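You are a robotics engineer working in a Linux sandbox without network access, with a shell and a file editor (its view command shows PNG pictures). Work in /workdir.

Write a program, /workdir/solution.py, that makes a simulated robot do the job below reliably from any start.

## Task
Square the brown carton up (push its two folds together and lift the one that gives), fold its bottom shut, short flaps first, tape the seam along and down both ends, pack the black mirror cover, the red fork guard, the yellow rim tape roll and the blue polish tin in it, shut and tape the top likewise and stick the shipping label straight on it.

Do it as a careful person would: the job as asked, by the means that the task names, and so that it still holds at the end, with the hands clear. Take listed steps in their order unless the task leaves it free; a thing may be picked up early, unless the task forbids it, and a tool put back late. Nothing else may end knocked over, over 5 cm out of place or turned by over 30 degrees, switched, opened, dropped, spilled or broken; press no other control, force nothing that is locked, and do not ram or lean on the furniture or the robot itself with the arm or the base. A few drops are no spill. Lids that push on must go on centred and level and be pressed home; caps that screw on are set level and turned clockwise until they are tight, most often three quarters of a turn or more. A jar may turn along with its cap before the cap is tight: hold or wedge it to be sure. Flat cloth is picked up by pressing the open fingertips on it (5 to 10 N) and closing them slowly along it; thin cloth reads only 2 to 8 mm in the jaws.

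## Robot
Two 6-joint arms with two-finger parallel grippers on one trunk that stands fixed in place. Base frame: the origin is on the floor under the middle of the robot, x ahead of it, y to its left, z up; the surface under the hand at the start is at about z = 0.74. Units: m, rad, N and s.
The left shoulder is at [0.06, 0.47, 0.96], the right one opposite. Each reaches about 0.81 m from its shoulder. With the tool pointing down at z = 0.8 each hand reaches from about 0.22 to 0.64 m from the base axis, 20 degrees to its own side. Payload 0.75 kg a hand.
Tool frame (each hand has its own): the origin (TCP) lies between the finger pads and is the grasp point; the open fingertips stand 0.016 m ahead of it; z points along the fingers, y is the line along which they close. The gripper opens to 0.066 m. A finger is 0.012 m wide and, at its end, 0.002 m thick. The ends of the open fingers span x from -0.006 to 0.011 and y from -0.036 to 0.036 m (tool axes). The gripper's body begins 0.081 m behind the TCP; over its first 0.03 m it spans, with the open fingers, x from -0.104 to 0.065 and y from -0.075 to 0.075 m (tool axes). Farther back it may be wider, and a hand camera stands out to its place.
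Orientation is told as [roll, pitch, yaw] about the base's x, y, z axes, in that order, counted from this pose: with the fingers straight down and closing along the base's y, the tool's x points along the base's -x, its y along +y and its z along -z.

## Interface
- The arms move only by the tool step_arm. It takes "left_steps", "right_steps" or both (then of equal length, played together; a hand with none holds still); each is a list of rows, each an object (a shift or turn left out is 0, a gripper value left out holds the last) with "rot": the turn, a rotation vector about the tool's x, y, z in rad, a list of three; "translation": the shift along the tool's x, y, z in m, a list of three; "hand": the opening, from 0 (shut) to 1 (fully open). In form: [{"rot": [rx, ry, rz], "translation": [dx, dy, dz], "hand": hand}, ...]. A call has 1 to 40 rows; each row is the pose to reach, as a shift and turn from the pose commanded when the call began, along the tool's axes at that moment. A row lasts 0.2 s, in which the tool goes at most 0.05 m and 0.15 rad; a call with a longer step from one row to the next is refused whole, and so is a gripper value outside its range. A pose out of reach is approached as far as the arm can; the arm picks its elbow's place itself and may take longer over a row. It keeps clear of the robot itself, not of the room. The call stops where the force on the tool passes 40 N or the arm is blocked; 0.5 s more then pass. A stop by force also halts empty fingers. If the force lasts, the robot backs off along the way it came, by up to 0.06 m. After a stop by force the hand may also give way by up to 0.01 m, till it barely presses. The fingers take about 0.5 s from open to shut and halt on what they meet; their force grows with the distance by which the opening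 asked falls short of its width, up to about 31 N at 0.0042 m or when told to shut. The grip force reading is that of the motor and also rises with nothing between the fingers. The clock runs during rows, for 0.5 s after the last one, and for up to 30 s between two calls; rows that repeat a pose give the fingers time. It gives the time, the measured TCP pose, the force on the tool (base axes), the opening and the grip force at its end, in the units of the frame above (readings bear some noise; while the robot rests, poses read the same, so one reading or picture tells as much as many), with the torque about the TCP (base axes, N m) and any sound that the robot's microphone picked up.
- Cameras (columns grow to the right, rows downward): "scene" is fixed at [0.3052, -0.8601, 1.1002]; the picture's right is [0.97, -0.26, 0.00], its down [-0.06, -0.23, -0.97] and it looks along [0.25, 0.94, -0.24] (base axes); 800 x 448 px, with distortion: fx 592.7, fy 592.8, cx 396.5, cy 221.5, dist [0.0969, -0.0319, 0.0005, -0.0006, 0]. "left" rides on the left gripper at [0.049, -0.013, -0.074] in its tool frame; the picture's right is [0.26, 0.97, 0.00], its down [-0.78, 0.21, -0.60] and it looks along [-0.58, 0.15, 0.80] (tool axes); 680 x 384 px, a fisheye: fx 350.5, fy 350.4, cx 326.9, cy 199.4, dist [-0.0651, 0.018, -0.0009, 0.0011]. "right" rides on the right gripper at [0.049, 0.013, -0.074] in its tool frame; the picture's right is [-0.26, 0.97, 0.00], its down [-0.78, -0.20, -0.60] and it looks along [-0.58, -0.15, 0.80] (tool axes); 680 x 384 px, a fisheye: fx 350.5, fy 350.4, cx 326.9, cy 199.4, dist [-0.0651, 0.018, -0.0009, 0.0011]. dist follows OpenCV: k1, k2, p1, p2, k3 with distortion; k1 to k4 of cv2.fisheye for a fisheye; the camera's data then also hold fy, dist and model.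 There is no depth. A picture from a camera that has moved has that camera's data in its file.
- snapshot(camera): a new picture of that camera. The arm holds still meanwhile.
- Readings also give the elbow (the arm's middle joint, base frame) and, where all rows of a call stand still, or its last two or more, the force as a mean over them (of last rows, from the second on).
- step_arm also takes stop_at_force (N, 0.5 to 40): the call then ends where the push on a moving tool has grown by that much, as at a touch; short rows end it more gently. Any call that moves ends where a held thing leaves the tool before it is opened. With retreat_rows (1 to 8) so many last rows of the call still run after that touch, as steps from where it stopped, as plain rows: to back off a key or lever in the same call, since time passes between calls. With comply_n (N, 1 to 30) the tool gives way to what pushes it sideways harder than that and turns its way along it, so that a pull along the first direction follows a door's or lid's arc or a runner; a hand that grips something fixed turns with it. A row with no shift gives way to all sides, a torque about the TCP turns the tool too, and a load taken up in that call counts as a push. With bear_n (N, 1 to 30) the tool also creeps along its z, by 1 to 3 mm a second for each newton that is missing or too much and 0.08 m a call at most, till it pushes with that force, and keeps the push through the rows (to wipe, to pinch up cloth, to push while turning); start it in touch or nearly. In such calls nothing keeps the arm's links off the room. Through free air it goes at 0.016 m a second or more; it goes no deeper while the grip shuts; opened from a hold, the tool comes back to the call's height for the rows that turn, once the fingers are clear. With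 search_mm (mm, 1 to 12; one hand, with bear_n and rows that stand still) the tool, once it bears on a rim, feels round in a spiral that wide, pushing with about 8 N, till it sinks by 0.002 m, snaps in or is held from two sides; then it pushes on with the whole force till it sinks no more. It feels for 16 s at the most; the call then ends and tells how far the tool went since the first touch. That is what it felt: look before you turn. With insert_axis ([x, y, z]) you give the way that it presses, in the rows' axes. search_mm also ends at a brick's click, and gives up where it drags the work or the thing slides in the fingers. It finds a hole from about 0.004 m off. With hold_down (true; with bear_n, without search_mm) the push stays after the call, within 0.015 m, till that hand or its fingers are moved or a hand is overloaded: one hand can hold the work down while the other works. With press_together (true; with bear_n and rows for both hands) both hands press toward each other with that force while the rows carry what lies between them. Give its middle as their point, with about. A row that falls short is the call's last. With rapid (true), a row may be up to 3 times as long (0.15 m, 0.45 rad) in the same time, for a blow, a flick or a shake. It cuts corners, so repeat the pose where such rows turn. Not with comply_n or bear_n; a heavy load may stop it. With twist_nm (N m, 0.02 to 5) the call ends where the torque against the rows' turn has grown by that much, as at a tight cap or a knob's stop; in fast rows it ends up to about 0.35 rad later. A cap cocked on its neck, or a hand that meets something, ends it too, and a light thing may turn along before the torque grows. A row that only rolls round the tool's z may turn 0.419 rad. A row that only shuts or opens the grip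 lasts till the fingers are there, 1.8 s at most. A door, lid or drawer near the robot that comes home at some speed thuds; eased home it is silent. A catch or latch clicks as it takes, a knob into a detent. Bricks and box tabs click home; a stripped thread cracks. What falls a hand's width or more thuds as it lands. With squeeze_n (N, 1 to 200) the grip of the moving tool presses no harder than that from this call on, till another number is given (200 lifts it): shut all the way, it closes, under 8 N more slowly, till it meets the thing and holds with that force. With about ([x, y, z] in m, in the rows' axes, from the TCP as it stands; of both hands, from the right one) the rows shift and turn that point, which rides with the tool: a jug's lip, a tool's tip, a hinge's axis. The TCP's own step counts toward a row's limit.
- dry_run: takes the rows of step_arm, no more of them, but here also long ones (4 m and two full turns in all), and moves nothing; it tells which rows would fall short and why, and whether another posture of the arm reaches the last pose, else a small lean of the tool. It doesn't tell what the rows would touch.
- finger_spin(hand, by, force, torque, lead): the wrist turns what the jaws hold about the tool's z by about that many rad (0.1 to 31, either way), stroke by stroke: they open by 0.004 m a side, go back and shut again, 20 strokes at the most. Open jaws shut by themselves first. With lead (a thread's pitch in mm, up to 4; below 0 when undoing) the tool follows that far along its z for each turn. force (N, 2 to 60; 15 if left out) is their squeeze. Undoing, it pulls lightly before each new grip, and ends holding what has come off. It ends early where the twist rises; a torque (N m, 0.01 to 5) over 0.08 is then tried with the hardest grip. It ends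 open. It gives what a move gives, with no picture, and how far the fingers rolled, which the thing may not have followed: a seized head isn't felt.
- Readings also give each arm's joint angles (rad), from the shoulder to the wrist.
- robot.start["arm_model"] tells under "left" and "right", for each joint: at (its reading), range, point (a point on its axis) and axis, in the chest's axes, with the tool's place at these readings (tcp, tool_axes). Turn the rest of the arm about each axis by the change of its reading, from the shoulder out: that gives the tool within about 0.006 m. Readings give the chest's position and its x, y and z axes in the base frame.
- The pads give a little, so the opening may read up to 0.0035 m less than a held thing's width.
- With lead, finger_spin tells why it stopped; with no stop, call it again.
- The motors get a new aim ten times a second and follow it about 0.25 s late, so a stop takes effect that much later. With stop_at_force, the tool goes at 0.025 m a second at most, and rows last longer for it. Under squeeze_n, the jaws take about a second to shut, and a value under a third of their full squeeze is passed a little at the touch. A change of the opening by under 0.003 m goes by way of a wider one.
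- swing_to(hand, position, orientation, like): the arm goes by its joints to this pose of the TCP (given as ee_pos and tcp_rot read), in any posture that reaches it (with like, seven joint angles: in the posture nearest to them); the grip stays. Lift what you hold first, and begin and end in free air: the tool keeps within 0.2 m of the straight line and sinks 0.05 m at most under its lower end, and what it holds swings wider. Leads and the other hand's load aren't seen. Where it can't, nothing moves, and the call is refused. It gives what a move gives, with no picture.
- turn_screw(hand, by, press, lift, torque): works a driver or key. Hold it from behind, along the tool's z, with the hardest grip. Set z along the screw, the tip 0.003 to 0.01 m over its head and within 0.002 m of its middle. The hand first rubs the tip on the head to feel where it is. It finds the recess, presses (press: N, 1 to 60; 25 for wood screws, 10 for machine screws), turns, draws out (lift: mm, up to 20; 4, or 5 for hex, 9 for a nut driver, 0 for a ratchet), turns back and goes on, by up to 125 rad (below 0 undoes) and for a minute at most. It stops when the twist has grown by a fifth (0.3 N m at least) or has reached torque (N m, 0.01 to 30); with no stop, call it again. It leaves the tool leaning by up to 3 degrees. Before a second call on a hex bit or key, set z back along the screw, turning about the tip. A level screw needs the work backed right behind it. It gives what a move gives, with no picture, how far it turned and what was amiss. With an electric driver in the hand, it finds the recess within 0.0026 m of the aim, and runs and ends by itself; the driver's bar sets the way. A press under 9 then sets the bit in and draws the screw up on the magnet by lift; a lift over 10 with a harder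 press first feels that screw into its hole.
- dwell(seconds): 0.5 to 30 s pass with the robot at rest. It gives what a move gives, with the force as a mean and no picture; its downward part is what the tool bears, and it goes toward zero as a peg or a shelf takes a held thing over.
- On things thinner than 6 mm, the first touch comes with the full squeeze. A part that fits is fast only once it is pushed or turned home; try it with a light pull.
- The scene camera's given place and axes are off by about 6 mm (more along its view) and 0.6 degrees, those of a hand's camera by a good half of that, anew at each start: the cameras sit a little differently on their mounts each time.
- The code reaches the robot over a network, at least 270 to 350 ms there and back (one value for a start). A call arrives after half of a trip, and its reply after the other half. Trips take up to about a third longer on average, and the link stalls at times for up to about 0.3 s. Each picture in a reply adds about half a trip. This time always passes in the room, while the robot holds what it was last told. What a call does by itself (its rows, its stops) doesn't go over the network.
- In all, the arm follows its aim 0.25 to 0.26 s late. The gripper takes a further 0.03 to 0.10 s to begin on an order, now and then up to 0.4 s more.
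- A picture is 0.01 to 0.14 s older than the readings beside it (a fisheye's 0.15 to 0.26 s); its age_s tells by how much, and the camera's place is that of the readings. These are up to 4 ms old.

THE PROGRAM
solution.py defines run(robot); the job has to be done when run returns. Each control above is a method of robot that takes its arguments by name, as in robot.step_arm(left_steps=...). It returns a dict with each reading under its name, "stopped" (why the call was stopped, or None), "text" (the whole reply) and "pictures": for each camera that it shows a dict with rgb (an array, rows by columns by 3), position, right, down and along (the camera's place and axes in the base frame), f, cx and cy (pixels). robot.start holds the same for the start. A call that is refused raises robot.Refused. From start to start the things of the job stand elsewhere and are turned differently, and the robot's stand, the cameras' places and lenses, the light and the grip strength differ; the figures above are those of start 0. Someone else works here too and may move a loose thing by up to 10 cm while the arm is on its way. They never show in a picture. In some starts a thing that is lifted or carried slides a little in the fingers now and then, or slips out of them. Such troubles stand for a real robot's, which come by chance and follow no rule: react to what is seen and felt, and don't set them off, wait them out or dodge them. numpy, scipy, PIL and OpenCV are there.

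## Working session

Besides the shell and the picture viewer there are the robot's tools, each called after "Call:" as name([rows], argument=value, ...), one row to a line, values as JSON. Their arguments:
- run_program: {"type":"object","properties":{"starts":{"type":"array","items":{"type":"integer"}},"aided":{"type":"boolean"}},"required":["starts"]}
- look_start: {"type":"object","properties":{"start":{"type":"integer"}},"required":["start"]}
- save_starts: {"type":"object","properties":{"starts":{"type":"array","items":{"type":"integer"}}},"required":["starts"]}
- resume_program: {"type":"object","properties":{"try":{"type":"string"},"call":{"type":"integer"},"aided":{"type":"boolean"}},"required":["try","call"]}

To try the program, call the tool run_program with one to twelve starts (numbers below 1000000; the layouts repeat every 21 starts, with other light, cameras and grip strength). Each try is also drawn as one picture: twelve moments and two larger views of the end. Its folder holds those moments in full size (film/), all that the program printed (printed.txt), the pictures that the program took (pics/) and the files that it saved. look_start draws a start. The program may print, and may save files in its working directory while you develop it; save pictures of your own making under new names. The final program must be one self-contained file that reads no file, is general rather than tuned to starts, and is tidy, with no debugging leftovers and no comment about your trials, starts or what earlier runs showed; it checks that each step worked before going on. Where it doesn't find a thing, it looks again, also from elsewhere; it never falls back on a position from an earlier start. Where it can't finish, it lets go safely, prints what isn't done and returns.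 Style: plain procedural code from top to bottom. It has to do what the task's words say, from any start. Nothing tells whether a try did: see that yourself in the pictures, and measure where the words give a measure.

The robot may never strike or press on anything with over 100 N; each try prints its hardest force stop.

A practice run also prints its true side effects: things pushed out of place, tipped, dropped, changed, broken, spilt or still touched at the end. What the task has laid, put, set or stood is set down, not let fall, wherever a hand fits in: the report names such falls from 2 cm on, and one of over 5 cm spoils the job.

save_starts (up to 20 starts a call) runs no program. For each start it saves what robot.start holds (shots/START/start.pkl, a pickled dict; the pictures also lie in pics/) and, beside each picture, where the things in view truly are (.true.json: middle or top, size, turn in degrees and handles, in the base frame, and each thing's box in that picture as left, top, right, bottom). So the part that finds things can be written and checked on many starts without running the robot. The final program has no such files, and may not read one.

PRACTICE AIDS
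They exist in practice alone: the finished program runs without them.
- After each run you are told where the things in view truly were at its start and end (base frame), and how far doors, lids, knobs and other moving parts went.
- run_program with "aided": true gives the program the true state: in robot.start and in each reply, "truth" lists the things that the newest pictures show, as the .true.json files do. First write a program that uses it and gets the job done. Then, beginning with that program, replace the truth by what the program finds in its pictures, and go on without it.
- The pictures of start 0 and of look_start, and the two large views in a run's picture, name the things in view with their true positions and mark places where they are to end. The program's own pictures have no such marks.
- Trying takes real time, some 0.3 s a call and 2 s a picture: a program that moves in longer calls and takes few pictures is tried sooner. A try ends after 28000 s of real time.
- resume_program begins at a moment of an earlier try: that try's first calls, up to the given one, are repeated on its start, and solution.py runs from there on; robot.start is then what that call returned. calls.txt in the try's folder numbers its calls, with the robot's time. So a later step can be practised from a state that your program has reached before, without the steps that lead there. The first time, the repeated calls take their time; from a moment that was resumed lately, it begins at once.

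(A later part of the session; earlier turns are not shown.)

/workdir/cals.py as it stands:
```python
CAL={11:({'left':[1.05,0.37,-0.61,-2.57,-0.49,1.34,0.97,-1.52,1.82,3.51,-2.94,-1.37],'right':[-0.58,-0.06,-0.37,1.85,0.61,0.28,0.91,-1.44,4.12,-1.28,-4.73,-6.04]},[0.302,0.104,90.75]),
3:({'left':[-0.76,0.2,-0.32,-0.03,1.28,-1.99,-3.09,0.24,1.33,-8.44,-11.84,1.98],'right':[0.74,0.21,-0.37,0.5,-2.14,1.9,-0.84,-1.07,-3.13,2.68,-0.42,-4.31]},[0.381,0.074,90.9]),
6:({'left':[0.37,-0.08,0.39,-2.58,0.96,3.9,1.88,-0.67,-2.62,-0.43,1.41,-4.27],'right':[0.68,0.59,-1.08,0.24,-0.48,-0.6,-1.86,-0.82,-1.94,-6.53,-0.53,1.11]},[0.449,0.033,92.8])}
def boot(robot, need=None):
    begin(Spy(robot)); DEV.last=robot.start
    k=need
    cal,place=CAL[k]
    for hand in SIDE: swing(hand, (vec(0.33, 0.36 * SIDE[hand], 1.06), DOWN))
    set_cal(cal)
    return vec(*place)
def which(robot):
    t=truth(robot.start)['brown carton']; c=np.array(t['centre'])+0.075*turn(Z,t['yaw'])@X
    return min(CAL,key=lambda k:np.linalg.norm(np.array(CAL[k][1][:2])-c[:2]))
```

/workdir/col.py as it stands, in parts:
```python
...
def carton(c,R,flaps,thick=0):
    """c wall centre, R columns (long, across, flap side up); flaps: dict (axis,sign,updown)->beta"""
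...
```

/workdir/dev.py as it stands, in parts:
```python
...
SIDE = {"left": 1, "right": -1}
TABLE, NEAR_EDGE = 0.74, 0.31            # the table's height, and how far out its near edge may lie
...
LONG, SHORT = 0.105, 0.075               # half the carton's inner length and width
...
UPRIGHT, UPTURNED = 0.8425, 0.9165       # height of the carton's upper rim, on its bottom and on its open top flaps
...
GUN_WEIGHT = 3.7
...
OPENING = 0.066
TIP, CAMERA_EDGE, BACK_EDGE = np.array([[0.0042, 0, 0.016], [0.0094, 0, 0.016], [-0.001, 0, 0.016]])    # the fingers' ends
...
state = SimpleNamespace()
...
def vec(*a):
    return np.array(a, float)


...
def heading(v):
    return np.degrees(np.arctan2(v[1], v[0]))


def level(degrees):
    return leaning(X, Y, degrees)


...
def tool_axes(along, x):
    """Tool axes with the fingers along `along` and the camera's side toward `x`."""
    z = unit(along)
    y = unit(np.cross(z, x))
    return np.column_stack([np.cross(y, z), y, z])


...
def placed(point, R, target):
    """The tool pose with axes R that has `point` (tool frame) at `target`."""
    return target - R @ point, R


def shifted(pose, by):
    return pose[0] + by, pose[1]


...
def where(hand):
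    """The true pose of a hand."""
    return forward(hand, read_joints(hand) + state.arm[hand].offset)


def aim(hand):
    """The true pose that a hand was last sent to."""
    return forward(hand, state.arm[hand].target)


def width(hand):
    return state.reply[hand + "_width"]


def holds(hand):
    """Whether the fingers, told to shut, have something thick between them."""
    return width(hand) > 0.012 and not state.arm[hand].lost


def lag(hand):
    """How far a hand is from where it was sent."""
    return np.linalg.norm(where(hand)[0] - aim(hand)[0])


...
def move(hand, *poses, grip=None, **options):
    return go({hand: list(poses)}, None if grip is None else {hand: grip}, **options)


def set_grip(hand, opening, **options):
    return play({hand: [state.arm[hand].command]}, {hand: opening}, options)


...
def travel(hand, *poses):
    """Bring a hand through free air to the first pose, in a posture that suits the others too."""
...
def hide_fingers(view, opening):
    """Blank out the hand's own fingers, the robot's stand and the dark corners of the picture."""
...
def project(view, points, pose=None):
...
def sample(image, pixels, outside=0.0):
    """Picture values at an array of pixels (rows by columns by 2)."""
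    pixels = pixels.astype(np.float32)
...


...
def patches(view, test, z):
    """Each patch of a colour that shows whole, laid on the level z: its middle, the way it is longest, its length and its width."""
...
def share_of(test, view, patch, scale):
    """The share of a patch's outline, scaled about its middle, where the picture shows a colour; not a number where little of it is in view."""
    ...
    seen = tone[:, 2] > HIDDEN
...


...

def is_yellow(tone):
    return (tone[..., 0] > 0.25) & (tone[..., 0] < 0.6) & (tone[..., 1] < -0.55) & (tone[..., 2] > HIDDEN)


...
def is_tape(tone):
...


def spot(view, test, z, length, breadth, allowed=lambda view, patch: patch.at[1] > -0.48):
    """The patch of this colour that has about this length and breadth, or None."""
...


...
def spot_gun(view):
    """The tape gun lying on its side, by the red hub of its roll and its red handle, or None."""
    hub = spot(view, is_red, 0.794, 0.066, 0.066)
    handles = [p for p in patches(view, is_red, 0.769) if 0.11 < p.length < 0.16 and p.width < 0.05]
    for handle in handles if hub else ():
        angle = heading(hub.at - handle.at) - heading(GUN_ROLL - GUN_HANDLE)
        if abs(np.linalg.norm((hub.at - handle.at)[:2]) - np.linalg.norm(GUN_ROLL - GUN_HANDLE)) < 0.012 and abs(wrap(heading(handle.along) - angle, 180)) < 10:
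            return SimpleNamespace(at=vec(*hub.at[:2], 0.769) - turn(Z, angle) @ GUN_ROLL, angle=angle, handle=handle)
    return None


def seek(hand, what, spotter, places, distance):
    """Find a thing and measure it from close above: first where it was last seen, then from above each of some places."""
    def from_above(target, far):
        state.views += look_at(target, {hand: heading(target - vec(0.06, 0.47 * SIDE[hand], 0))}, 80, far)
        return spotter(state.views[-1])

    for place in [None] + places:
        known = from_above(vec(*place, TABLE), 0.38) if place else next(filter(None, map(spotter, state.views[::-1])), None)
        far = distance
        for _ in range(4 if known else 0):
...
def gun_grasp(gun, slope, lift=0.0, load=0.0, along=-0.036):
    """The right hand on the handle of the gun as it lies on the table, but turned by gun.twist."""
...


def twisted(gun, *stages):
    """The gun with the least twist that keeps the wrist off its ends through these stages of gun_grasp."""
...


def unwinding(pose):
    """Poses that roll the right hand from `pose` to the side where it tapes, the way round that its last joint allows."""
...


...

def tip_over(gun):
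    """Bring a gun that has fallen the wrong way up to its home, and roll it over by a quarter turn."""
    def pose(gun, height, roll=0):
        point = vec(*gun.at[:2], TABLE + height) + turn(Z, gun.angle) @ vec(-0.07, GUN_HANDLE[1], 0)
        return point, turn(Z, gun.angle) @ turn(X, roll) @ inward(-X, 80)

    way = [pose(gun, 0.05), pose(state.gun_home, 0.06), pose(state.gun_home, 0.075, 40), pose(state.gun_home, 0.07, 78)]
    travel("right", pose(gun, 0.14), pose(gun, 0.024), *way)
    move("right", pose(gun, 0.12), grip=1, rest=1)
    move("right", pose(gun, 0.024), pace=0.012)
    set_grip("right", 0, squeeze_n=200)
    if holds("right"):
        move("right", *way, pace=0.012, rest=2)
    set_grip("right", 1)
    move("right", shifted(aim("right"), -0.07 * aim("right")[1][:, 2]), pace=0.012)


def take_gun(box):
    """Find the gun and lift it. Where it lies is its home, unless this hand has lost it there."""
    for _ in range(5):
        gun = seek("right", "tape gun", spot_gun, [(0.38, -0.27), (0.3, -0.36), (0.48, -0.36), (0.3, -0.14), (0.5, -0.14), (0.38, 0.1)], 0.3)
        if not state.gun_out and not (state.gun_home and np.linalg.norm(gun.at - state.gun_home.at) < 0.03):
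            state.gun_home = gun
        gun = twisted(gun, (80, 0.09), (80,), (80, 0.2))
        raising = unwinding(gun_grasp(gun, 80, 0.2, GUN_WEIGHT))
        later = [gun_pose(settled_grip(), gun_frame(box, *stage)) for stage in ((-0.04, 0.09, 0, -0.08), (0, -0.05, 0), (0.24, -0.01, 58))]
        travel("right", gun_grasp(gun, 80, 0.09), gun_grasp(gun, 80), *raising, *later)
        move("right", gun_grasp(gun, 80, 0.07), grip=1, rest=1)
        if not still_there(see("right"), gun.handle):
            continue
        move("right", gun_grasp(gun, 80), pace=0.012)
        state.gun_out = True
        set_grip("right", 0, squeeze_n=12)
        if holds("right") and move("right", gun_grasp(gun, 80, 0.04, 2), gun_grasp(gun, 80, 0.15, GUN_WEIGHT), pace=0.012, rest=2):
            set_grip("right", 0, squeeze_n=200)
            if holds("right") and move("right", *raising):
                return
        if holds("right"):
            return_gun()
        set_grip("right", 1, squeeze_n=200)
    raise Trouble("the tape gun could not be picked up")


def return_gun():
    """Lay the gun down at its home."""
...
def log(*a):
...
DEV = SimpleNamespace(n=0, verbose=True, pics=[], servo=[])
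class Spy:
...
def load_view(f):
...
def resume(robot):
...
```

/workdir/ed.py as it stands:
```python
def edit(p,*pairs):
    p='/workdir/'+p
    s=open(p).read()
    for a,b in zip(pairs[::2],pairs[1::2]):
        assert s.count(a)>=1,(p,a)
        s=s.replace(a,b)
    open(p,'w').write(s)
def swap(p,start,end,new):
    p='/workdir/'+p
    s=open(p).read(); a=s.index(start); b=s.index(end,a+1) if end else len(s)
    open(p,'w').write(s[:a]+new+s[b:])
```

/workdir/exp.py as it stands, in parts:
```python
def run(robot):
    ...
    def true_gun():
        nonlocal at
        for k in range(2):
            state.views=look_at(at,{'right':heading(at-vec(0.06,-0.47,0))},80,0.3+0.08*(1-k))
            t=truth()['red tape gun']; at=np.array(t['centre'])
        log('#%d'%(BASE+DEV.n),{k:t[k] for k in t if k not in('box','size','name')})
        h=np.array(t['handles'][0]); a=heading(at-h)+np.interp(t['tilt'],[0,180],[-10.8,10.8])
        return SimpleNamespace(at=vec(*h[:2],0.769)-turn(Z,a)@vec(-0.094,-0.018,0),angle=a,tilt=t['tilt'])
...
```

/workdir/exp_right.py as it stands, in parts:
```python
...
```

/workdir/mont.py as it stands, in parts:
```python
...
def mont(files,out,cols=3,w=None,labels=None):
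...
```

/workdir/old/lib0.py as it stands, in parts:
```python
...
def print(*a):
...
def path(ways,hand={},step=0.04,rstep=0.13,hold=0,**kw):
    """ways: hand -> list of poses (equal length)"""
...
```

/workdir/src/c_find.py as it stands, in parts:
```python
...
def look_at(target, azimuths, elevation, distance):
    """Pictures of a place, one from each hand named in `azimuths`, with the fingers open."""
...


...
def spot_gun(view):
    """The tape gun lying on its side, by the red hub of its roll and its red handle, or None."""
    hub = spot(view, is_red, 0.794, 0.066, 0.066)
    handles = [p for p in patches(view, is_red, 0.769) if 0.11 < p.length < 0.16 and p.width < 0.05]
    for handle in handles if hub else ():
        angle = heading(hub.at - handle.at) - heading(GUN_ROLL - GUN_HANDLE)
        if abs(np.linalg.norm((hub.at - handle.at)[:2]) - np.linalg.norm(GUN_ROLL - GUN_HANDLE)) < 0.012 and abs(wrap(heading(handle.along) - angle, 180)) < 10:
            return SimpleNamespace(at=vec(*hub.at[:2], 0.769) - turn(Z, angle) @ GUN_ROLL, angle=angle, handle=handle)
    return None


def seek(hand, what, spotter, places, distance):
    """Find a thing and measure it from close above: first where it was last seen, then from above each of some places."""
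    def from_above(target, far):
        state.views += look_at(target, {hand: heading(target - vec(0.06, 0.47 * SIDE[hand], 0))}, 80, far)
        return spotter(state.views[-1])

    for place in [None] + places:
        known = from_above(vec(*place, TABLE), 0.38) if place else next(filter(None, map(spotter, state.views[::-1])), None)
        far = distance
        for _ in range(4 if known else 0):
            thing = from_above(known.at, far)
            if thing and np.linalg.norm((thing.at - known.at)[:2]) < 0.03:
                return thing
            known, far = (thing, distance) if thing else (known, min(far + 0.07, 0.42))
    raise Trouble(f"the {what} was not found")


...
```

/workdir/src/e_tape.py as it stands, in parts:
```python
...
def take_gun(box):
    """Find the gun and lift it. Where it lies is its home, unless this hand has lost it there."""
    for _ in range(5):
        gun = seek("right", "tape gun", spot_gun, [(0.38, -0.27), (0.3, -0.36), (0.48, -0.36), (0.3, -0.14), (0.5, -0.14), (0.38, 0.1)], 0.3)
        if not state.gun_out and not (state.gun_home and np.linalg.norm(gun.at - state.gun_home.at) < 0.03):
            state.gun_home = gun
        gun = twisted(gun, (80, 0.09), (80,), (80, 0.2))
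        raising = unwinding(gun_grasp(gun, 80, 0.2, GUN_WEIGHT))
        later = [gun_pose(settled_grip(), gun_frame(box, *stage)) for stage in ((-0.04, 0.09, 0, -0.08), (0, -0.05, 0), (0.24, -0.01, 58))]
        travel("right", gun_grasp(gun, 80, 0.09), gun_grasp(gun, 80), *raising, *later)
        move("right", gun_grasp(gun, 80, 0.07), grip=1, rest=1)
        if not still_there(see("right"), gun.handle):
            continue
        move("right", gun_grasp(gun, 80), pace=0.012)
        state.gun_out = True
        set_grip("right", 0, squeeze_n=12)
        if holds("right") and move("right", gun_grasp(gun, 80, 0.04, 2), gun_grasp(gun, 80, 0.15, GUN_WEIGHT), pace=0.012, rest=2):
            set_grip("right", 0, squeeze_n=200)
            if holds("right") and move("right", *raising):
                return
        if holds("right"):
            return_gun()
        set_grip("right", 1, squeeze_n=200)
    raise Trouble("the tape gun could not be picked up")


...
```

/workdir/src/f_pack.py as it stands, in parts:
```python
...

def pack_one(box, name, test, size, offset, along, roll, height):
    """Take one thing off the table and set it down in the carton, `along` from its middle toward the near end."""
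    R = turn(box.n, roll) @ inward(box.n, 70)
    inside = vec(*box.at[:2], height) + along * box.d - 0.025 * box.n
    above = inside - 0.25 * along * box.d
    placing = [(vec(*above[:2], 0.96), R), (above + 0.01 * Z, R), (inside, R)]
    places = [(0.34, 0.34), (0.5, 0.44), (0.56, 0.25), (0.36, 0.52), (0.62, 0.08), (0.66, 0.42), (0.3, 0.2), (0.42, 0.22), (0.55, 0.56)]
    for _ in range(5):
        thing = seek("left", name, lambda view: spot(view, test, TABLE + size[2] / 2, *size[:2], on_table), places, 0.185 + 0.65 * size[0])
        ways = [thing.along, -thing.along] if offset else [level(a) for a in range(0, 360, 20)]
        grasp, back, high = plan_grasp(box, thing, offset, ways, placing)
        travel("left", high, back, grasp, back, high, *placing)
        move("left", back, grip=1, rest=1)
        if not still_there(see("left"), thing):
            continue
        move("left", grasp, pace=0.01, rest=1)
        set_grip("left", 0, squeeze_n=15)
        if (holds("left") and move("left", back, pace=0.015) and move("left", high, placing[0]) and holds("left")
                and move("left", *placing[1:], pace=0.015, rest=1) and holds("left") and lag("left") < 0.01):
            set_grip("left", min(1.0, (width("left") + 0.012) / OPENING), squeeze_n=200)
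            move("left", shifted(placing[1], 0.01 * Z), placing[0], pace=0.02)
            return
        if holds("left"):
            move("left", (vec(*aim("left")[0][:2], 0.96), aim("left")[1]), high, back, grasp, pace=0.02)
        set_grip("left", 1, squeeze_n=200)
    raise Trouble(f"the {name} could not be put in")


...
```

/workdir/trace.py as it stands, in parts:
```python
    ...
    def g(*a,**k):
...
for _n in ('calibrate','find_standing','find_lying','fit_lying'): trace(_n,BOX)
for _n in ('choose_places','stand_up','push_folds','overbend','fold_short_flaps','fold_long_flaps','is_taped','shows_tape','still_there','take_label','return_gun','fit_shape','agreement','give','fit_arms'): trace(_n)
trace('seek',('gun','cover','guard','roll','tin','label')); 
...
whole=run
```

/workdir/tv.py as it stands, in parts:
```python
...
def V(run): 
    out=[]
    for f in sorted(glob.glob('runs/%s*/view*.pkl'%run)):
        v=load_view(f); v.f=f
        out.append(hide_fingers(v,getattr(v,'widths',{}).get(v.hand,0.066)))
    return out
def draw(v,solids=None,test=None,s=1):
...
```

```bash
cd /workdir; cut -c1-200 runs/069_start1/log.txt | grep "^#\|DROP\|!!" | head -70
```

```text
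#144 {'centre': [0.431, -0.354, 0.769], 'yaw': 13.0, 'tilt': 0, 'foot_top_z': [0.74, 0.798], 'handles': [[0.344, -0.392, 0.769]]}
#166 {'centre': [0.421, -0.295, 0.769], 'yaw': 4.0, 'tilt': 0, 'foot_top_z': [0.74, 0.798], 'handles': [[0.33, -0.319, 0.769]]}
DROP 9
#184 {'centre': [0.369, -0.382, 0.769], 'yaw': 18.0, 'tilt': 0, 'foot_top_z': [0.74, 0.798], 'handles': [[0.285, -0.428, 0.769]]}
#207 {'centre': [0.416, -0.296, 0.769], 'yaw': 5.0, 'tilt': 0, 'foot_top_z': [0.74, 0.798], 'handles': [[0.324, -0.321, 0.769]]}
DROP 1
#225 {'centre': [0.378, -0.347, 0.769], 'yaw': 14.0, 'tilt': 0, 'foot_top_z': [0.74, 0.798], 'handles': [[0.291, -0.386, 0.769]]}
#247 {'centre': [0.419, -0.294, 0.769], 'yaw': 5.0, 'tilt': 0, 'foot_top_z': [0.74, 0.798], 'handles': [[0.327, -0.319, 0.769]]}
DROP 2
#265 {'centre': [0.362, -0.341, 0.769], 'yaw': -5.0, 'tilt': 0, 'foot_top_z': [0.74, 0.798], 'handles': [[0.267, -0.35, 0.769]]}
#287 {'centre': [0.417, -0.294, 0.769], 'yaw': 5.0, 'tilt': 0, 'foot_top_z': [0.74, 0.798], 'handles': [[0.325, -0.319, 0.769]]}
DROP 9
#305 {'centre': [0.33, -0.284, 0.8], 'yaw': 5.0, 'tilt': 90, 'foot_top_z': [0.722, 0.877], 'handles': [[0.236, -0.293, 0.808]]}
#319 {'centre': [0.255, -0.253, 0.767], 'yaw': 69.0, 'tilt': 174, 'foot_top_z': [0.721, 0.812], 'handles': [[0.206, -0.334, 0.758]]}
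   !! #323 ["right hand out of reach, approached as far as the arm can: row 2 (row 2: the arm would meet the robot's body; short by 0.013 m and 0.0 rad)"]
#332 {'centre': [0.255, -0.253, 0.767], 'yaw': 69.0, 'tilt': 174, 'foot_top_z': [0.721, 0.812], 'handles': [[0.206, -0.334, 0.758]]}
   !! #336 ["right hand out of reach, approached as far as the arm can: row 2 (row 2: the arm would meet the robot's body; short by 0.013 m and 0.0 rad)"]
#345 {'centre': [0.255, -0.253, 0.767], 'yaw': 69.0, 'tilt': 174, 'foot_top_z': [0.721, 0.812], 'handles': [[0.206, -0.334, 0.758]]}
   !! #349 ["right hand out of reach, approached as far as the arm can: row 2 (row 2: the arm would meet the robot's body; short by 0.014 m and 0.0 rad)"]
```

```bash
cd /workdir; sed -n '/^#305/,/^#319/p' runs/069_start1/log.txt | cut -c1-150; cat > tmp/vw.py <<'E'
import sys,glob,pickle,cv2
sys.path.insert(0,'/workdir')
from mont import mont
run=sys.argv[1]; ims=[];ls=[]
for a in sys.argv[2:]:
    r,n=(a.split(':') if ':' in a else (run,a))
    d=pickle.load(open('/workdir/runs/%s/view%03d.pkl'%(r,int(n)),'rb')); ims.append(d['lens']['rgb'][...,::-1].copy()); ls.append(a)
mont(ims,'/workdir/tmp/m.png',3 if len(ims)>4 else 2,600 if len(ims)>4 else None,ls)
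E
ls runs/069_start1/view1[5-9]*; python3 tmp/vw.py 069_start1 164 167 178 181 064_start18:156 064_start18:159
```

```text
#305 {'centre': [0.33, -0.284, 0.8], 'yaw': 5.0, 'tilt': 90, 'foot_top_z': [0.722, 0.877], 'handles': [[0.236, -0.293, 0.808]]}
      #310 roller d-159 n-163 z-47 el-68.9 tilt-11.6 box[ 0.376 -0.03 ]/155
#319 {'centre': [0.255, -0.253, 0.767], 'yaw': 69.0, 'tilt': 174, 'foot_top_z': [0.721, 0.812], 'handles': [[0.206, -0.334, 0.758]]}
runs/069_start1/view152.pkl
runs/069_start1/view155.pkl
runs/069_start1/view164.pkl
runs/069_start1/view167.pkl
runs/069_start1/view178.pkl
runs/069_start1/view181.pkl
runs/069_start1/view191.pkl
runs/069_start1/view194.pkl
```

View /workdir/tmp/m.png

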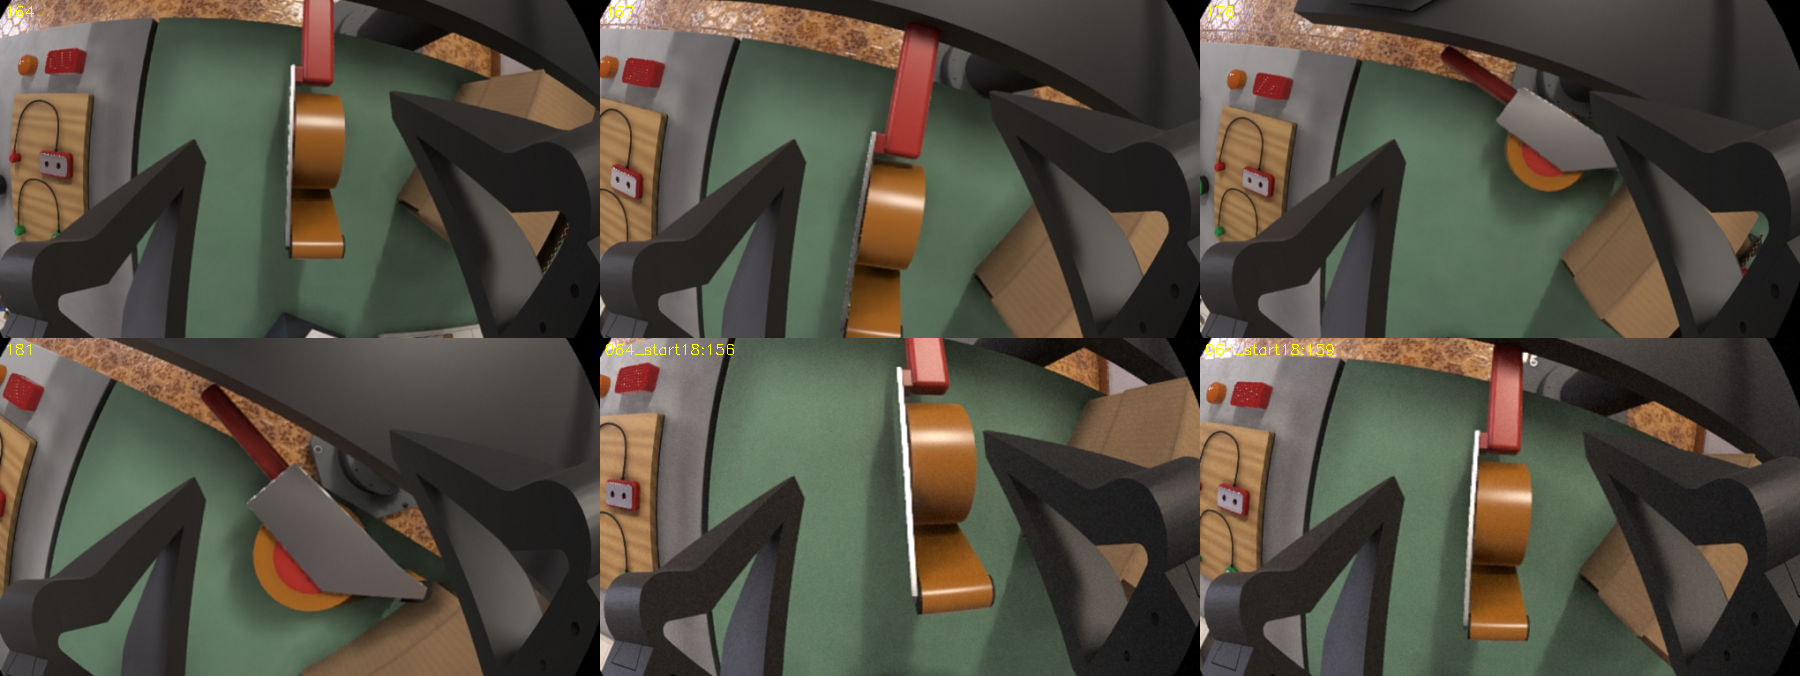

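```bash
cd /workdir; python3 - <<'P'
from ed import *
swap('src/e_tape.py','def tip_over(gun):','def take_gun(box):','''def tip_over(gun):
    """Lay a gun that stands on its roll onto its plate, by a push high on the hub's side."""
    hub_side = level(gun.angle + 90)
    above, beside, over = (placed(TIP, tool_axes(-Z, hub_side), vec(*gun.at[:2], TABLE + z) + v * hub_side) for v, z in ((0.05, 0.16), (0.05, 0.08), (-0.04, 0.085)))
    travel("right", above, beside, over)
    set_grip("right", 0)
    move("right", beside, over, pace=0.008, rest=2)


''')
edit('src/e_tape.py','''        if not state.gun_out and not (''','''        if not gun.handle:
            tip_over(gun)
            continue
        if not state.gun_out and not (''',
'''        gun = twisted(gun, (80, 0.09), (80,), (80, 0.2))
        raising = unwinding(gun_grasp(gun, 80, 0.2, GUN_WEIGHT))
''','''        near = np.clip(0.37 - gun.at[0], 0, 0.04)       # by the robot's stand it is taken upright and drawn out first
        grasp, out = (80 + 200 * near, 0), near - 0.036
        gun = twisted(gun, (80, 0.09), grasp, (80, 0.2, 0, out))
        raising = unwinding(gun_grasp(gun, 80, 0.2, GUN_WEIGHT, out))
''',
'''gun_grasp(gun, 80, 0.09), gun_grasp(gun, 80), *raising''','''gun_grasp(gun, 80, 0.09), gun_grasp(gun, *grasp), *raising''',
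'''        move("right", gun_grasp(gun, 80), pace=0.012)''','''        move("right", gun_grasp(gun, *grasp), pace=0.012)''',
'''        if holds("right") and move("right", gun_grasp(gun, 80, 0.04, 2), gun_grasp(gun, 80, 0.15, GUN_WEIGHT), pace=0.012, rest=2):
''','''        lifting = [gun_grasp(gun, *stage, out) for stage in ((grasp[0], 0.004, 0), (80, 0.04, 2), (80, 0.15, GUN_WEIGHT))]
        if holds("right") and move("right", *lifting, pace=0.012, rest=2):
''',
'''    for _ in range(5):
        gun = seek("right", "tape gun", spot_gun,''','''    for _ in range(7):
        gun = seek("right", "tape gun", spot_gun,''')
edit('src/c_find.py','''    """The tape gun lying on its side, by the red hub of its roll and its red handle, or None."""
''','''    """The tape gun lying on its side, by the red hub of its roll and its red handle, or else standing, or None."""
''','''angle=angle, handle=handle)
    return None
''','''angle=angle, handle=handle)
    return spot_standing_gun(view)


def spot_standing_gun(view):
    """The roll of a gun that has fallen and stands on it, by the tape from there to its nose and the red handle behind, or None."""
    for tape, s in product(patches(view, is_tape, 0.825), (1, -1)):
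        nose = s * tape.along
        behind = SimpleNamespace(at=tape.at - (tape.length / 2 + 0.03) * nose, points=tape.points - (tape.length / 2 + 0.03) * nose)
        if 0.09 < tape.length < 0.2 and 0.035 < tape.width < 0.075 and share_of(is_reddish, view, behind, 0.15) > 0.5:
            return SimpleNamespace(at=tape.at - (tape.length / 2 - 0.05) * nose, angle=heading(nose), handle=None)
    return None
''','''def is_yellow(tone):''','''def is_reddish(tone):
    """Red, though it may glare."""
    return (tone[..., 0] > 0.6) & (tone[..., 1] > 0.0)


def is_yellow(tone):''')
P
./mk; cat > tmp/t20.py <<'E'
import sys; sys.path.insert(0,'/workdir')
from tv import *
import dev
for run in sys.argv[1:]:
  for d in sorted(glob.glob('/workdir/runs/'+run)):
    for f in sorted(glob.glob(d+'/view*.pkl')):
        v=load_view(f)
        if v.hand!='right' or v.n<45 and '069' not in d: continue
        vars(state).update(pickle.load(open(sorted(glob.glob(d+'/state_1??.pkl'))[-1],'rb')))
        v=hide_fingers(v,v.widths[v.hand]); t=v.T.get('red tape gun'); g=spot_standing_gun(v)
        if g or t and t['tilt']>10 and t['centre'][2]<0.81:
            print(d[-12:],v.n,t and (t['centre'],t['yaw'],t['tilt']),g and (g.at.round(3),round(g.angle)),[(round(p.length*1000),round(p.width*1000)) for p in patches(v,is_tape,0.825)])
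E
python3 tmp/t20.py 069_start1 '064*'
```

```text
s/069_start1 164 ([0.33, -0.284, 0.8], 5.0, 90) None [(57, 13), (123, 56), (48, 20), (41, 24), (83, 39)]
s/069_start1 167 ([0.33, -0.284, 0.8], 5.0, 90) None [(48, 24), (18, 12)]
s/069_start1 178 ([0.255, -0.253, 0.767], 69.0, 174) None [(99, 43)]
s/069_start1 181 ([0.255, -0.253, 0.767], 69.0, 174) None [(101, 42), (24, 12), (13, 9)]
s/069_start1 191 ([0.255, -0.253, 0.767], 69.0, 174) None [(101, 42), (34, 21), (40, 21), (25, 16), (43, 25)]
s/069_start1 194 ([0.255, -0.253, 0.767], 69.0, 174) None [(100, 42), (21, 11), (14, 10)]
s/069_start1 204 ([0.255, -0.253, 0.767], 69.0, 174) None [(101, 43), (37, 21), (60, 29), (44, 25)]
s/069_start1 207 ([0.255, -0.253, 0.767], 69.0, 174) None [(100, 42), (19, 11), (14, 10)]
s/069_start1 217 ([0.255, -0.253, 0.767], 69.0, 174) None [(94, 40), (23, 11)]
s/069_start1 220 ([0.255, -0.253, 0.767], 69.0, 174) None [(28, 27)]
s/069_start1 223 ([0.255, -0.253, 0.767], 69.0, 174) None [(101, 46)]
s/069_start1 226 ([0.255, -0.253, 0.767], 69.0, 174) None []
/064_start18 156 ([0.33, -0.276, 0.795], 10.0, 90) None [(66, 16), (123, 65), (50, 19), (32, 19), (41, 36)]
/064_start18 159 ([0.33, -0.276, 0.795], 10.0, 90) None [(150, 62), (48, 24)]
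/064_start18 162 ([0.331, -0.276, 0.795], 10.0, 90) None [(50, 29), (30, 26)]
/064_start18 165 ([0.33, -0.276, 0.795], 10.0, 90) None [(52, 18)]
/064_start18 168 ([0.33, -0.276, 0.795], 10.0, 90) None []
/064_start18 171 ([0.33, -0.276, 0.795], 9.0, 90) None [(20, 16)]
```

```bash
cd /workdir; cat > tmp/t21.py <<'E'
import sys; sys.path.insert(0,'/workdir')
from tv import *
from mont import mont
ims=[]
for r,n in (('069_start1',164),('069_start1',167),('064_start18',156),('064_start18',159),('064_start18',162),('064_start18',165)):
    d='/workdir/runs/'+r
    vars(state).update(pickle.load(open(d+'/state_156.pkl','rb')))
    v=load_view(d+'/view%03d.pkl'%n); v=hide_fingers(v,v.widths[v.hand]); ims.append(draw(v,None,is_tape))
    t=v.T['red tape gun']; c=np.array(t['centre']); u=level(t['yaw'])
    print(r,n); print(sample(v.tone,project(v,np.array([c+a*u+z*Z for a,z in ((-0.06,0.03),(-0.04,0.03),(0.0,0.035),(0.02,0.047),(0.035,0.05),(0.06,0.045),(0.11,0.03),(0.14,0.05))]))[None],-9.)[0].T.round(2))
mont(ims,'/workdir/tmp/m.png',3,600)
E
python3 tmp/t21.py
```

```text
069_start1 164
[[ 0.84  0.94  0.67  0.35  0.67  0.67  0.69  0.41]
 [ 0.11  0.09 -0.73  0.03 -0.67 -0.53 -0.95 -0.03]
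 [-0.25 -0.39 -0.22  0.5  -0.27 -0.54 -0.68  0.36]]
069_start1 167
[[ 1.14  1.22  0.64  0.61  0.67  0.66  0.68  0.67]
 [ 0.07  0.05 -0.56 -0.43 -0.72 -0.54 -0.86 -0.69]
 [-0.56 -0.67 -0.09 -0.03 -0.22 -0.48 -0.62 -0.21]]
064_start18 156
[[ 0.53  0.54  0.65  0.36  0.66  0.67  0.68  0.59]
 [ 0.1   0.1  -0.64  0.01 -0.64 -0.51 -0.99 -0.41]
 [ 0.3   0.28 -0.08  0.51 -0.23 -0.63 -0.57 -0.06]]
064_start18 159
[[ 0.69  0.78  0.65  0.55  0.68  0.68  0.7   0.44]
 [ 0.09  0.09 -0.64 -0.28 -0.71 -0.64 -0.95 -0.08]
 [ 0.01 -0.13 -0.11  0.02 -0.27 -0.65 -0.67  0.29]]
064_start18 162
[[ 1.12  1.18  0.53  0.68  0.69  0.68  0.68 -9.  ]
 [ 0.05  0.06 -0.25 -0.64 -0.65 -0.59 -0.9  -9.  ]
 [-0.6  -0.69  0.06 -0.22 -0.31 -0.67 -0.75 -9.  ]]
064_start18 165
[[-9.    0.63  0.65  0.47  0.67 -9.   -9.   -9.  ]
 [-9.    0.09 -0.67 -0.14 -0.57 -9.   -9.   -9.  ]
 [-9.    0.1  -0.12  0.18 -0.27 -9.   -9.   -9.  ]]
```

View /workdir/tmp/m.png

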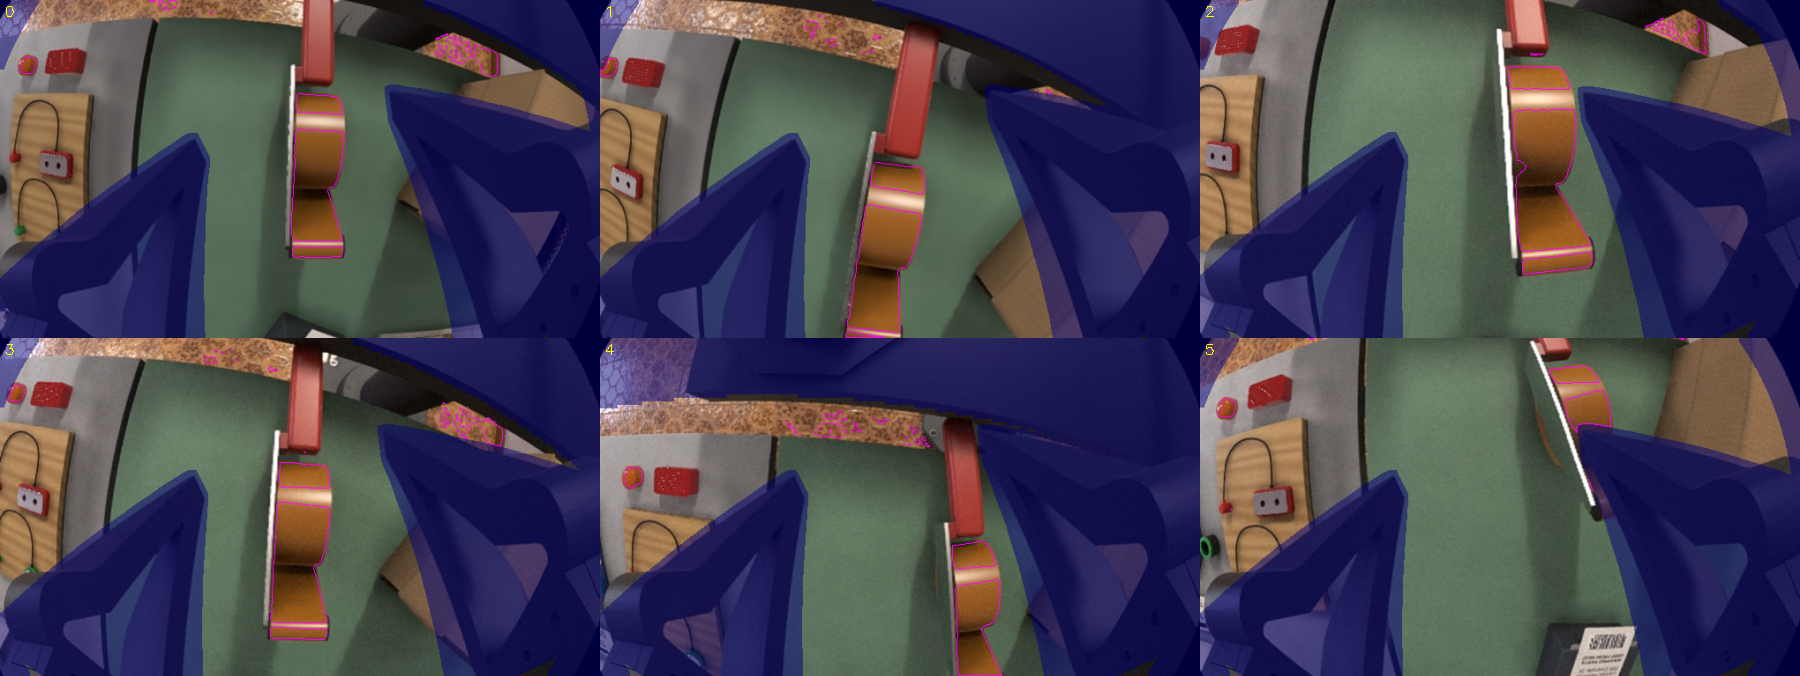

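```bash
cd /workdir; python3 - <<'P'
from ed import *
edit('src/c_find.py','''    for tape, s in product(patches(view, is_tape, 0.825), (1, -1)):
''','''    def tape_with_glare(tone):
        return cv2.morphologyEx(is_tape(tone).astype(np.uint8), cv2.MORPH_CLOSE, np.ones((31, 31)))

    for tape, s in product(patches(view, tape_with_glare, 0.825), (1, -1)):
''','(tone[..., 0] > 0.6) & (tone[..., 1] > 0.0)','(tone[..., 0] > 0.5) & (tone[..., 1] > 0.02)','0.09 < tape.length < 0.2 and','0.12 < tape.length < 0.22 and')
P
./mk; python3 tmp/t20.py 069_start1 '064*' | cut -c1-110; cat > tmp/t22.py <<'E'
import sys; sys.path.insert(0,'/workdir')
from tv import *
import dev
res={k:[] for k in ('g0','g1','f0','f1')}
red0=dev.is_red
for d in sorted(glob.glob('/workdir/runs/06[34]*')):
    for f in sorted(glob.glob(d+'/view*.pkl')):
        v=load_view(f)
        if v.n<45: continue
        vars(state).update(pickle.load(open(d+'/state_50.pkl','rb')))
        v=hide_fingers(v,v.widths[v.hand]); t=v.T.get('red tape gun'); u=v.T.get('red fork guard')
        out={}
        for k,test in enumerate((red0,dev.is_reddish)):
            dev.is_red=test
            if t and t['tilt']==0:
                g=spot_gun(v)
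                if g and g.handle: res['g%d'%k].append([*(1000*(g.at-t['centre'])[:2]),g.angle-t['yaw']]); out['g%d'%k]=1
            if u and v.hand=='left':
                g=spot(v,test,0.7525,0.13,0.042,on_table)
                if g: res['f%d'%k].append([*(1000*(g.at-u['centre'])[:2]),1000*g.length,1000*g.width]); out['f%d'%k]=1
        if ('g0' in out)!=('g1' in out) or ('f0' in out)!=('f1' in out): print(d[-11:],v.n,list(out))
for k,r in res.items(): r=np.array(r); print(k,len(r),np.median(r,0).round(1),np.percentile(np.abs(r-np.median(r,0)),95,axis=0).round(1))
E
python3 tmp/t22.py
```

```text
s/069_start1 164 ([0.33, -0.284, 0.8], 5.0, 90) (array([ 0.367, -0.277,  0.825]), 10) [(57, 13), (123, 56), (4
s/069_start1 167 ([0.33, -0.284, 0.8], 5.0, 90) None [(48, 24), (18, 12)]
s/069_start1 178 ([0.255, -0.253, 0.767], 69.0, 174) None [(99, 43)]
s/069_start1 181 ([0.255, -0.253, 0.767], 69.0, 174) None [(101, 42), (24, 12), (13, 9)]
s/069_start1 191 ([0.255, -0.253, 0.767], 69.0, 174) None [(101, 42), (34, 21), (40, 21), (25, 16), (43, 25)]
s/069_start1 194 ([0.255, -0.253, 0.767], 69.0, 174) None [(100, 42), (21, 11), (14, 10)]
s/069_start1 204 ([0.255, -0.253, 0.767], 69.0, 174) None [(101, 43), (37, 21), (60, 29), (44, 25)]
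s/069_start1 207 ([0.255, -0.253, 0.767], 69.0, 174) None [(100, 42), (19, 11), (14, 10)]
s/069_start1 217 ([0.255, -0.253, 0.767], 69.0, 174) None [(94, 40), (23, 11)]
s/069_start1 220 ([0.255, -0.253, 0.767], 69.0, 174) None [(28, 27)]
s/069_start1 223 ([0.255, -0.253, 0.767], 69.0, 174) None [(101, 46)]
s/069_start1 226 ([0.255, -0.253, 0.767], 69.0, 174) None []
/064_start18 156 ([0.33, -0.276, 0.795], 10.0, 90) (array([ 0.355, -0.265,  0.825]), 16) [(66, 16), (123, 65),
/064_start18 159 ([0.33, -0.276, 0.795], 10.0, 90) (array([ 0.351, -0.267,  0.825]), 12) [(150, 62), (48, 24)]
/064_start18 162 ([0.331, -0.276, 0.795], 10.0, 90) None [(50, 29), (30, 26)]
/064_start18 165 ([0.33, -0.276, 0.795], 10.0, 90) None [(52, 18)]
/064_start18 168 ([0.33, -0.276, 0.795], 10.0, 90) None []
/064_start18 171 ([0.33, -0.276, 0.795], 9.0, 90) None [(20, 16)]
063_start10 52 ['f0']
/063_start3 450 ['g1']
064_start10 52 ['f0']
/064_start7 253 ['f0']
/064_start8 267 ['f0']
/064_start8 270 ['f0']
g0 44 [ 4.4  2.3 -0.2] [4.5 5.3 1.2]
g1 45 [4.6 2.1 0. ] [4.7 5.3 1. ]
f0 41 [ -1.4   2.4 131.7  40. ] [12.8  9.6 10.7  3.4]
f1 36 [ -0.9   2.5 135.5  43.3] [ 7.9  6.2 13.7  2.7]
```

```bash
cd /workdir; python3 - <<'P'
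from ed import *
edit('src/c_find.py','patches(view, is_red, 0.769)','patches(view, is_reddish, 0.769)',
'''    def from_above(target, far):
        state.views += look_at(target, {hand: heading(target - vec(0.06, 0.47 * SIDE[hand], 0))}, 80, far)
''','''    def from_above(target, far, elevation=80):
        state.views += look_at(target, {hand: heading(target - vec(0.06, 0.47 * SIDE[hand], 0))}, elevation, far)
''','''        for _ in range(4 if known else 0):
            thing = from_above(known.at, far)
''','''        for elevation in (80, 80, 68, 88) if known else ():
            thing = from_above(known.at, far, elevation)
''')
edit('trace.py',"'take_label','return_gun',","'take_label','return_gun','tip_over',")
P
cat > exp.py <<'E'
def run(robot):
    resume(robot); state.views=[]; box=state.box
    state.gun_home=SimpleNamespace(at=vec(0.42,-0.28,0.769),angle=2); state.gun_out=True
    for j in range(5):
        take_gun(box); return_gun(); state.gun_out=True
        take_gun(box)
        if j%2: move('right',shifted(aim('right'),vec(0.03,0.02,0.02)))
        set_grip('right',1); log('DROP',j)
    take_gun(box); return_gun()
E
cp exp.py exp_right.py; ./mk 064_start1 138
```

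```text
(no output)
```

Call:
resume_program(try="064_start1", call=138, aided=true)

```text
start 1: the program ran to its end; ended at 809 s after 259 calls; force stops 0; side effects: none; picture: runs/070_start1/film.png
truly, at the start (base frame, m): black mirror cover middle [0.333, 0.345, 0.755], turned 83.0 degrees; brown carton inside top [0.409, 0.143, 0.818], turned -109.0 degrees; red fork guard middle [0.458, 0.377, 0.753], turned 172.0 degrees; yellow rim tape roll middle [0.692, 0.37, 0.75], turned -98.0 degrees; blue polish tin middle [0.594, 0.303, 0.754], turned 123.0 degrees; shipping label middle [0.673, -0.232, 0.815], turned -113.0 degrees; brown carton back bottom flap middle [0.319, 0.015, 0.751], turned to 0.0 degrees (shut 90.0, open 0.0); brown carton back wall middle [0.404, -0.013, 0.751], turned to 178.0 degrees (shut 90.0, open 0.0); brown carton right bottom flap middle [0.314, -0.015, 0.744], turned to -0.0 degrees (shut 90.0, open 0.0); brown carton right wall middle [0.394, -0.042, 0.744], turned to 2.0 degrees (shut 90.0, open 0.0); brown carton back top flap middle [0.488, -0.042, 0.751], turned to 0.0 degrees (shut 90.0, open 0.0); brown carton right top flap middle [0.475, -0.069, 0.744], turned to -0.0 degrees (shut 90.0, open 0.0); brown carton front bottom flap middle [0.367, 0.157, 0.742], turned to 0.0 degrees (shut 90.0, open 0.0); brown carton left bottom flap middle [0.38, 0.184, 0.748], turned to 0.0 degrees (shut 90.0, open 0.0); brown carton left wall middle [0.461, 0.157, 0.748], turned to 2.0 degrees (shut 90.0, open 0.0); brown carton front top flap middle [0.536, 0.1, 0.742], turned to 0.0 degrees (shut 90.0, open 0.0)
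truly, at the end (base frame, m): brown carton middle [0.408, 0.04, 0.866], turned 155.0 degrees; black mirror cover middle [0.333, 0.345, 0.755], turned 83.0 degrees; brown carton inside top [0.375, -0.029, 0.911], turned 155.0 degrees; red fork guard middle [0.458, 0.377, 0.753], turned 172.0 degrees; yellow rim tape roll middle [0.692, 0.37, 0.75], turned -98.0 degrees; blue polish tin middle [0.594, 0.303, 0.754], turned 123.0 degrees; shipping label middle [0.673, -0.232, 0.815], turned -113.0 degrees; red tape gun middle [0.415, -0.285, 0.769], turned 2.0 degrees; brown carton back wall middle [0.337, -0.096, 0.866], turned to 92.1 degrees (shut 90.0, open 0.0); brown carton back bottom flap middle [0.35, -0.069, 0.94], turned to 53.2 degrees (shut 90.0, open 0.0); brown carton front bottom flap middle [0.395, 0.013, 0.94], turned to 53.3 degrees (shut 90.0, open 0.0); brown carton right bottom flap middle [0.31, 0.0, 0.914], turned to 88.7 degrees (shut 90.0, open 0.0); brown carton left bottom flap middle [0.435, -0.056, 0.914], turned to 89.0 degrees (shut 90.0, open 0.0); brown carton left wall middle [0.469, -0.074, 0.866], turned to 87.9 degrees (shut 90.0, open 0.0); brown carton back top flap middle [0.337, -0.096, 0.778], turned to 0.5 degrees (shut 90.0, open 0.0); brown carton right wall middle [0.276, 0.018, 0.866], turned to 87.9 degrees (shut 90.0, open 0.0)
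truly, parts that move: brown carton back bottom flap turns from 90 (shut) to 0 (open) degrees: 0 at the start, 0 to 53.2 on the way, 53.2 at the end; brown carton back wall turns from 90 (shut) to 0 (open) degrees: 178 at the start, 92.1 to 178 on the way, 92.1 at the end; brown carton right bottom flap turns from 90 (shut) to 0 (open) degrees: -0 at the start, -0 to 88.7 on the way, 88.7 at the end; brown carton right wall turns from 90 (shut) to 0 (open) degrees: 2 at the start, 2 to 87.9 on the way, 87.9 at the end; brown carton back top flap turns from 90 (shut) to 0 (open) degrees: 0 at the start, 0 to 0.5 on the way, 0.5 at the end; brown carton right top flap turns from 90 (shut) to 0 (open) degrees: -0 at the start, -0 to -0 on the way, -0 at the end; brown carton front bottom flap turns from 90 (shut) to 0 (open) degrees: 0 at the start, 0 to 53.3 on the way, 53.3 at the end; brown carton left bottom flap turns from 90 (shut) to 0 (open) degrees: 0 at the start, 0 to 89 on the way, 89 at the end
```

```bash
cd /workdir; grep "seek\|DROP\|!!\|tip_over\|False" runs/070_start1/log.txt | sed 's/|.*gun \[/| gun [/' | cut -c1-120 | head -70
```

```text
  < #150 seek = gun([ 0.434 -0.349] a12.4) | gun [ 0.431 -0.354  0.769] y13.0 t0, label [ 0.673 -0.232  0.815] y-113.0 t
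  < #169 seek = gun([ 0.423 -0.28 ] a2.0) | gun [ 0.421 -0.284  0.769] y2.0 t0, label [ 0.673 -0.232  0.815] y-113.0 t0,
DROP 0
  < #187 seek = gun([ 0.377 -0.308] a-8.1) | gun [ 0.375 -0.312  0.769] y-9.0 t0, label [ 0.673 -0.232  0.815] y-113.0 t
  < #206 seek = gun([ 0.419 -0.281] a1.9) | gun [ 0.417 -0.285  0.769] y2.0 t0, label [ 0.673 -0.232  0.815] y-113.0 t0,
   !! #216 ['heard: thud']
DROP 1
  < #225 seek = gun([ 0.397 -0.309] a3.3) | gun [ 0.394 -0.313  0.769] y3.0 t0, label [ 0.673 -0.232  0.815] y-113.0 t0,
  < #244 seek = gun([ 0.419 -0.281] a1.8) | gun [ 0.417 -0.285  0.769] y1.0 t0, label [ 0.673 -0.232  0.815] y-113.0 t0,
DROP 2
  < #259 seek = gun([ 0.365 -0.261] a7.4) | gun [ 0.331 -0.275  0.798] y7.0 t90, label [ 0.673 -0.232  0.815] y-113.0 t0
  < #263 tip_over = None 
  < #285 seek = gun([ 0.34  -0.349] a-2.9) | gun [ 0.337 -0.353  0.769] y-3.0 t0, label [ 0.673 -0.232  0.815] y-113.0 t
  < #304 seek = gun([ 0.416 -0.281] a1.6) | gun [ 0.414 -0.285  0.769] y1.0 t0, label [ 0.673 -0.232  0.815] y-113.0 t0,
DROP 3
  < #323 seek = gun([ 0.36  -0.329] a5.4) | gun [ 0.358 -0.332  0.769] y5.0 t0, label [ 0.673 -0.232  0.815] y-113.0 t0,
  < #342 seek = gun([ 0.418 -0.281] a1.7) | gun [ 0.415 -0.285  0.769] y2.0 t0, label [ 0.673 -0.232  0.815] y-113.0 t0,
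DROP 4
  < #357 seek = gun([ 0.365 -0.254] a1.1) | gun [ 0.329 -0.26   0.8  ] y-1.0 t90, label [ 0.673 -0.232  0.815] y-113.0 t
  < #361 tip_over = None 
  < #384 seek = gun([ 0.342 -0.334] a-26.7) | gun [ 0.339 -0.337  0.769] y-26.0 t0, label [ 0.673 -0.232  0.815] y-113.0
```

```bash
cd /workdir; python3 - <<'P'
from ed import *
edit('src/e_tape.py','(0.38, 0.1)], 0.3)','(0.38, 0.1)], 0.33)')
edit('src/f_pack.py','''def pack_one(box,''','''def lies_inside(box, test):
    """Look whether a thing of this colour lies in the open carton."""
    view, = look_at(vec(*box.at[:2], UPRIGHT - 0.05), {"left": box.angle + 90}, 85, 0.34)
    return any(p.length > 0.035 and abs((p.at - box.at) @ box.d) < LONG and abs((p.at - box.at) @ box.n) < SHORT for p in patches(view, test, 0.77))


def pack_one(box,''',
'''        if (holds("left") and move("left", back, pace=0.015) and move("left", high, placing[0]) and holds("left")
                and move("left", *placing[1:], pace=0.015, rest=1) and holds("left") and lag("left") < 0.01):
            set_grip("left", min(1.0, (width("left") + 0.012) / OPENING), squeeze_n=200)
            move("left", shifted(placing[1], 0.01 * Z), placing[0], pace=0.02)
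            return
        if holds("left"):
            move("left", (vec(*aim("left")[0][:2], 0.96), aim("left")[1]), high, back, grasp, pace=0.02)
        set_grip("left", 1, squeeze_n=200)
''','''        if holds("left") and move("left", back, pace=0.015) and move("left", high, placing[0]) and holds("left"):
            move("left", *placing[1:], pace=0.015, rest=1)
            if holds("left") and where("left")[0][2] < UPRIGHT - 0.035:
                set_grip("left", min(1.0, (width("left") + 0.012) / OPENING), squeeze_n=200)
                move("left", shifted(placing[1], 0.01 * Z), placing[0], pace=0.02)
                return
        move("left", (vec(*aim("left")[0][:2], 0.96), aim("left")[1]), pace=0.02)
        if holds("left"):
            move("left", high, back, grasp, pace=0.02)
        set_grip("left", 1, squeeze_n=200)
        if lies_inside(box, test):
            return
''')
edit('trace.py',"'take_label','return_gun',","'take_label','lies_inside','return_gun',")
P
cat > exp.py <<'E'
def run(robot):
    DEV.last=robot.start; DEV.watch=('corner_pose',)
    whole(Spy(robot))
E
cp exp.py exp_whole.py; ./mk
```

```text
(no output)
```

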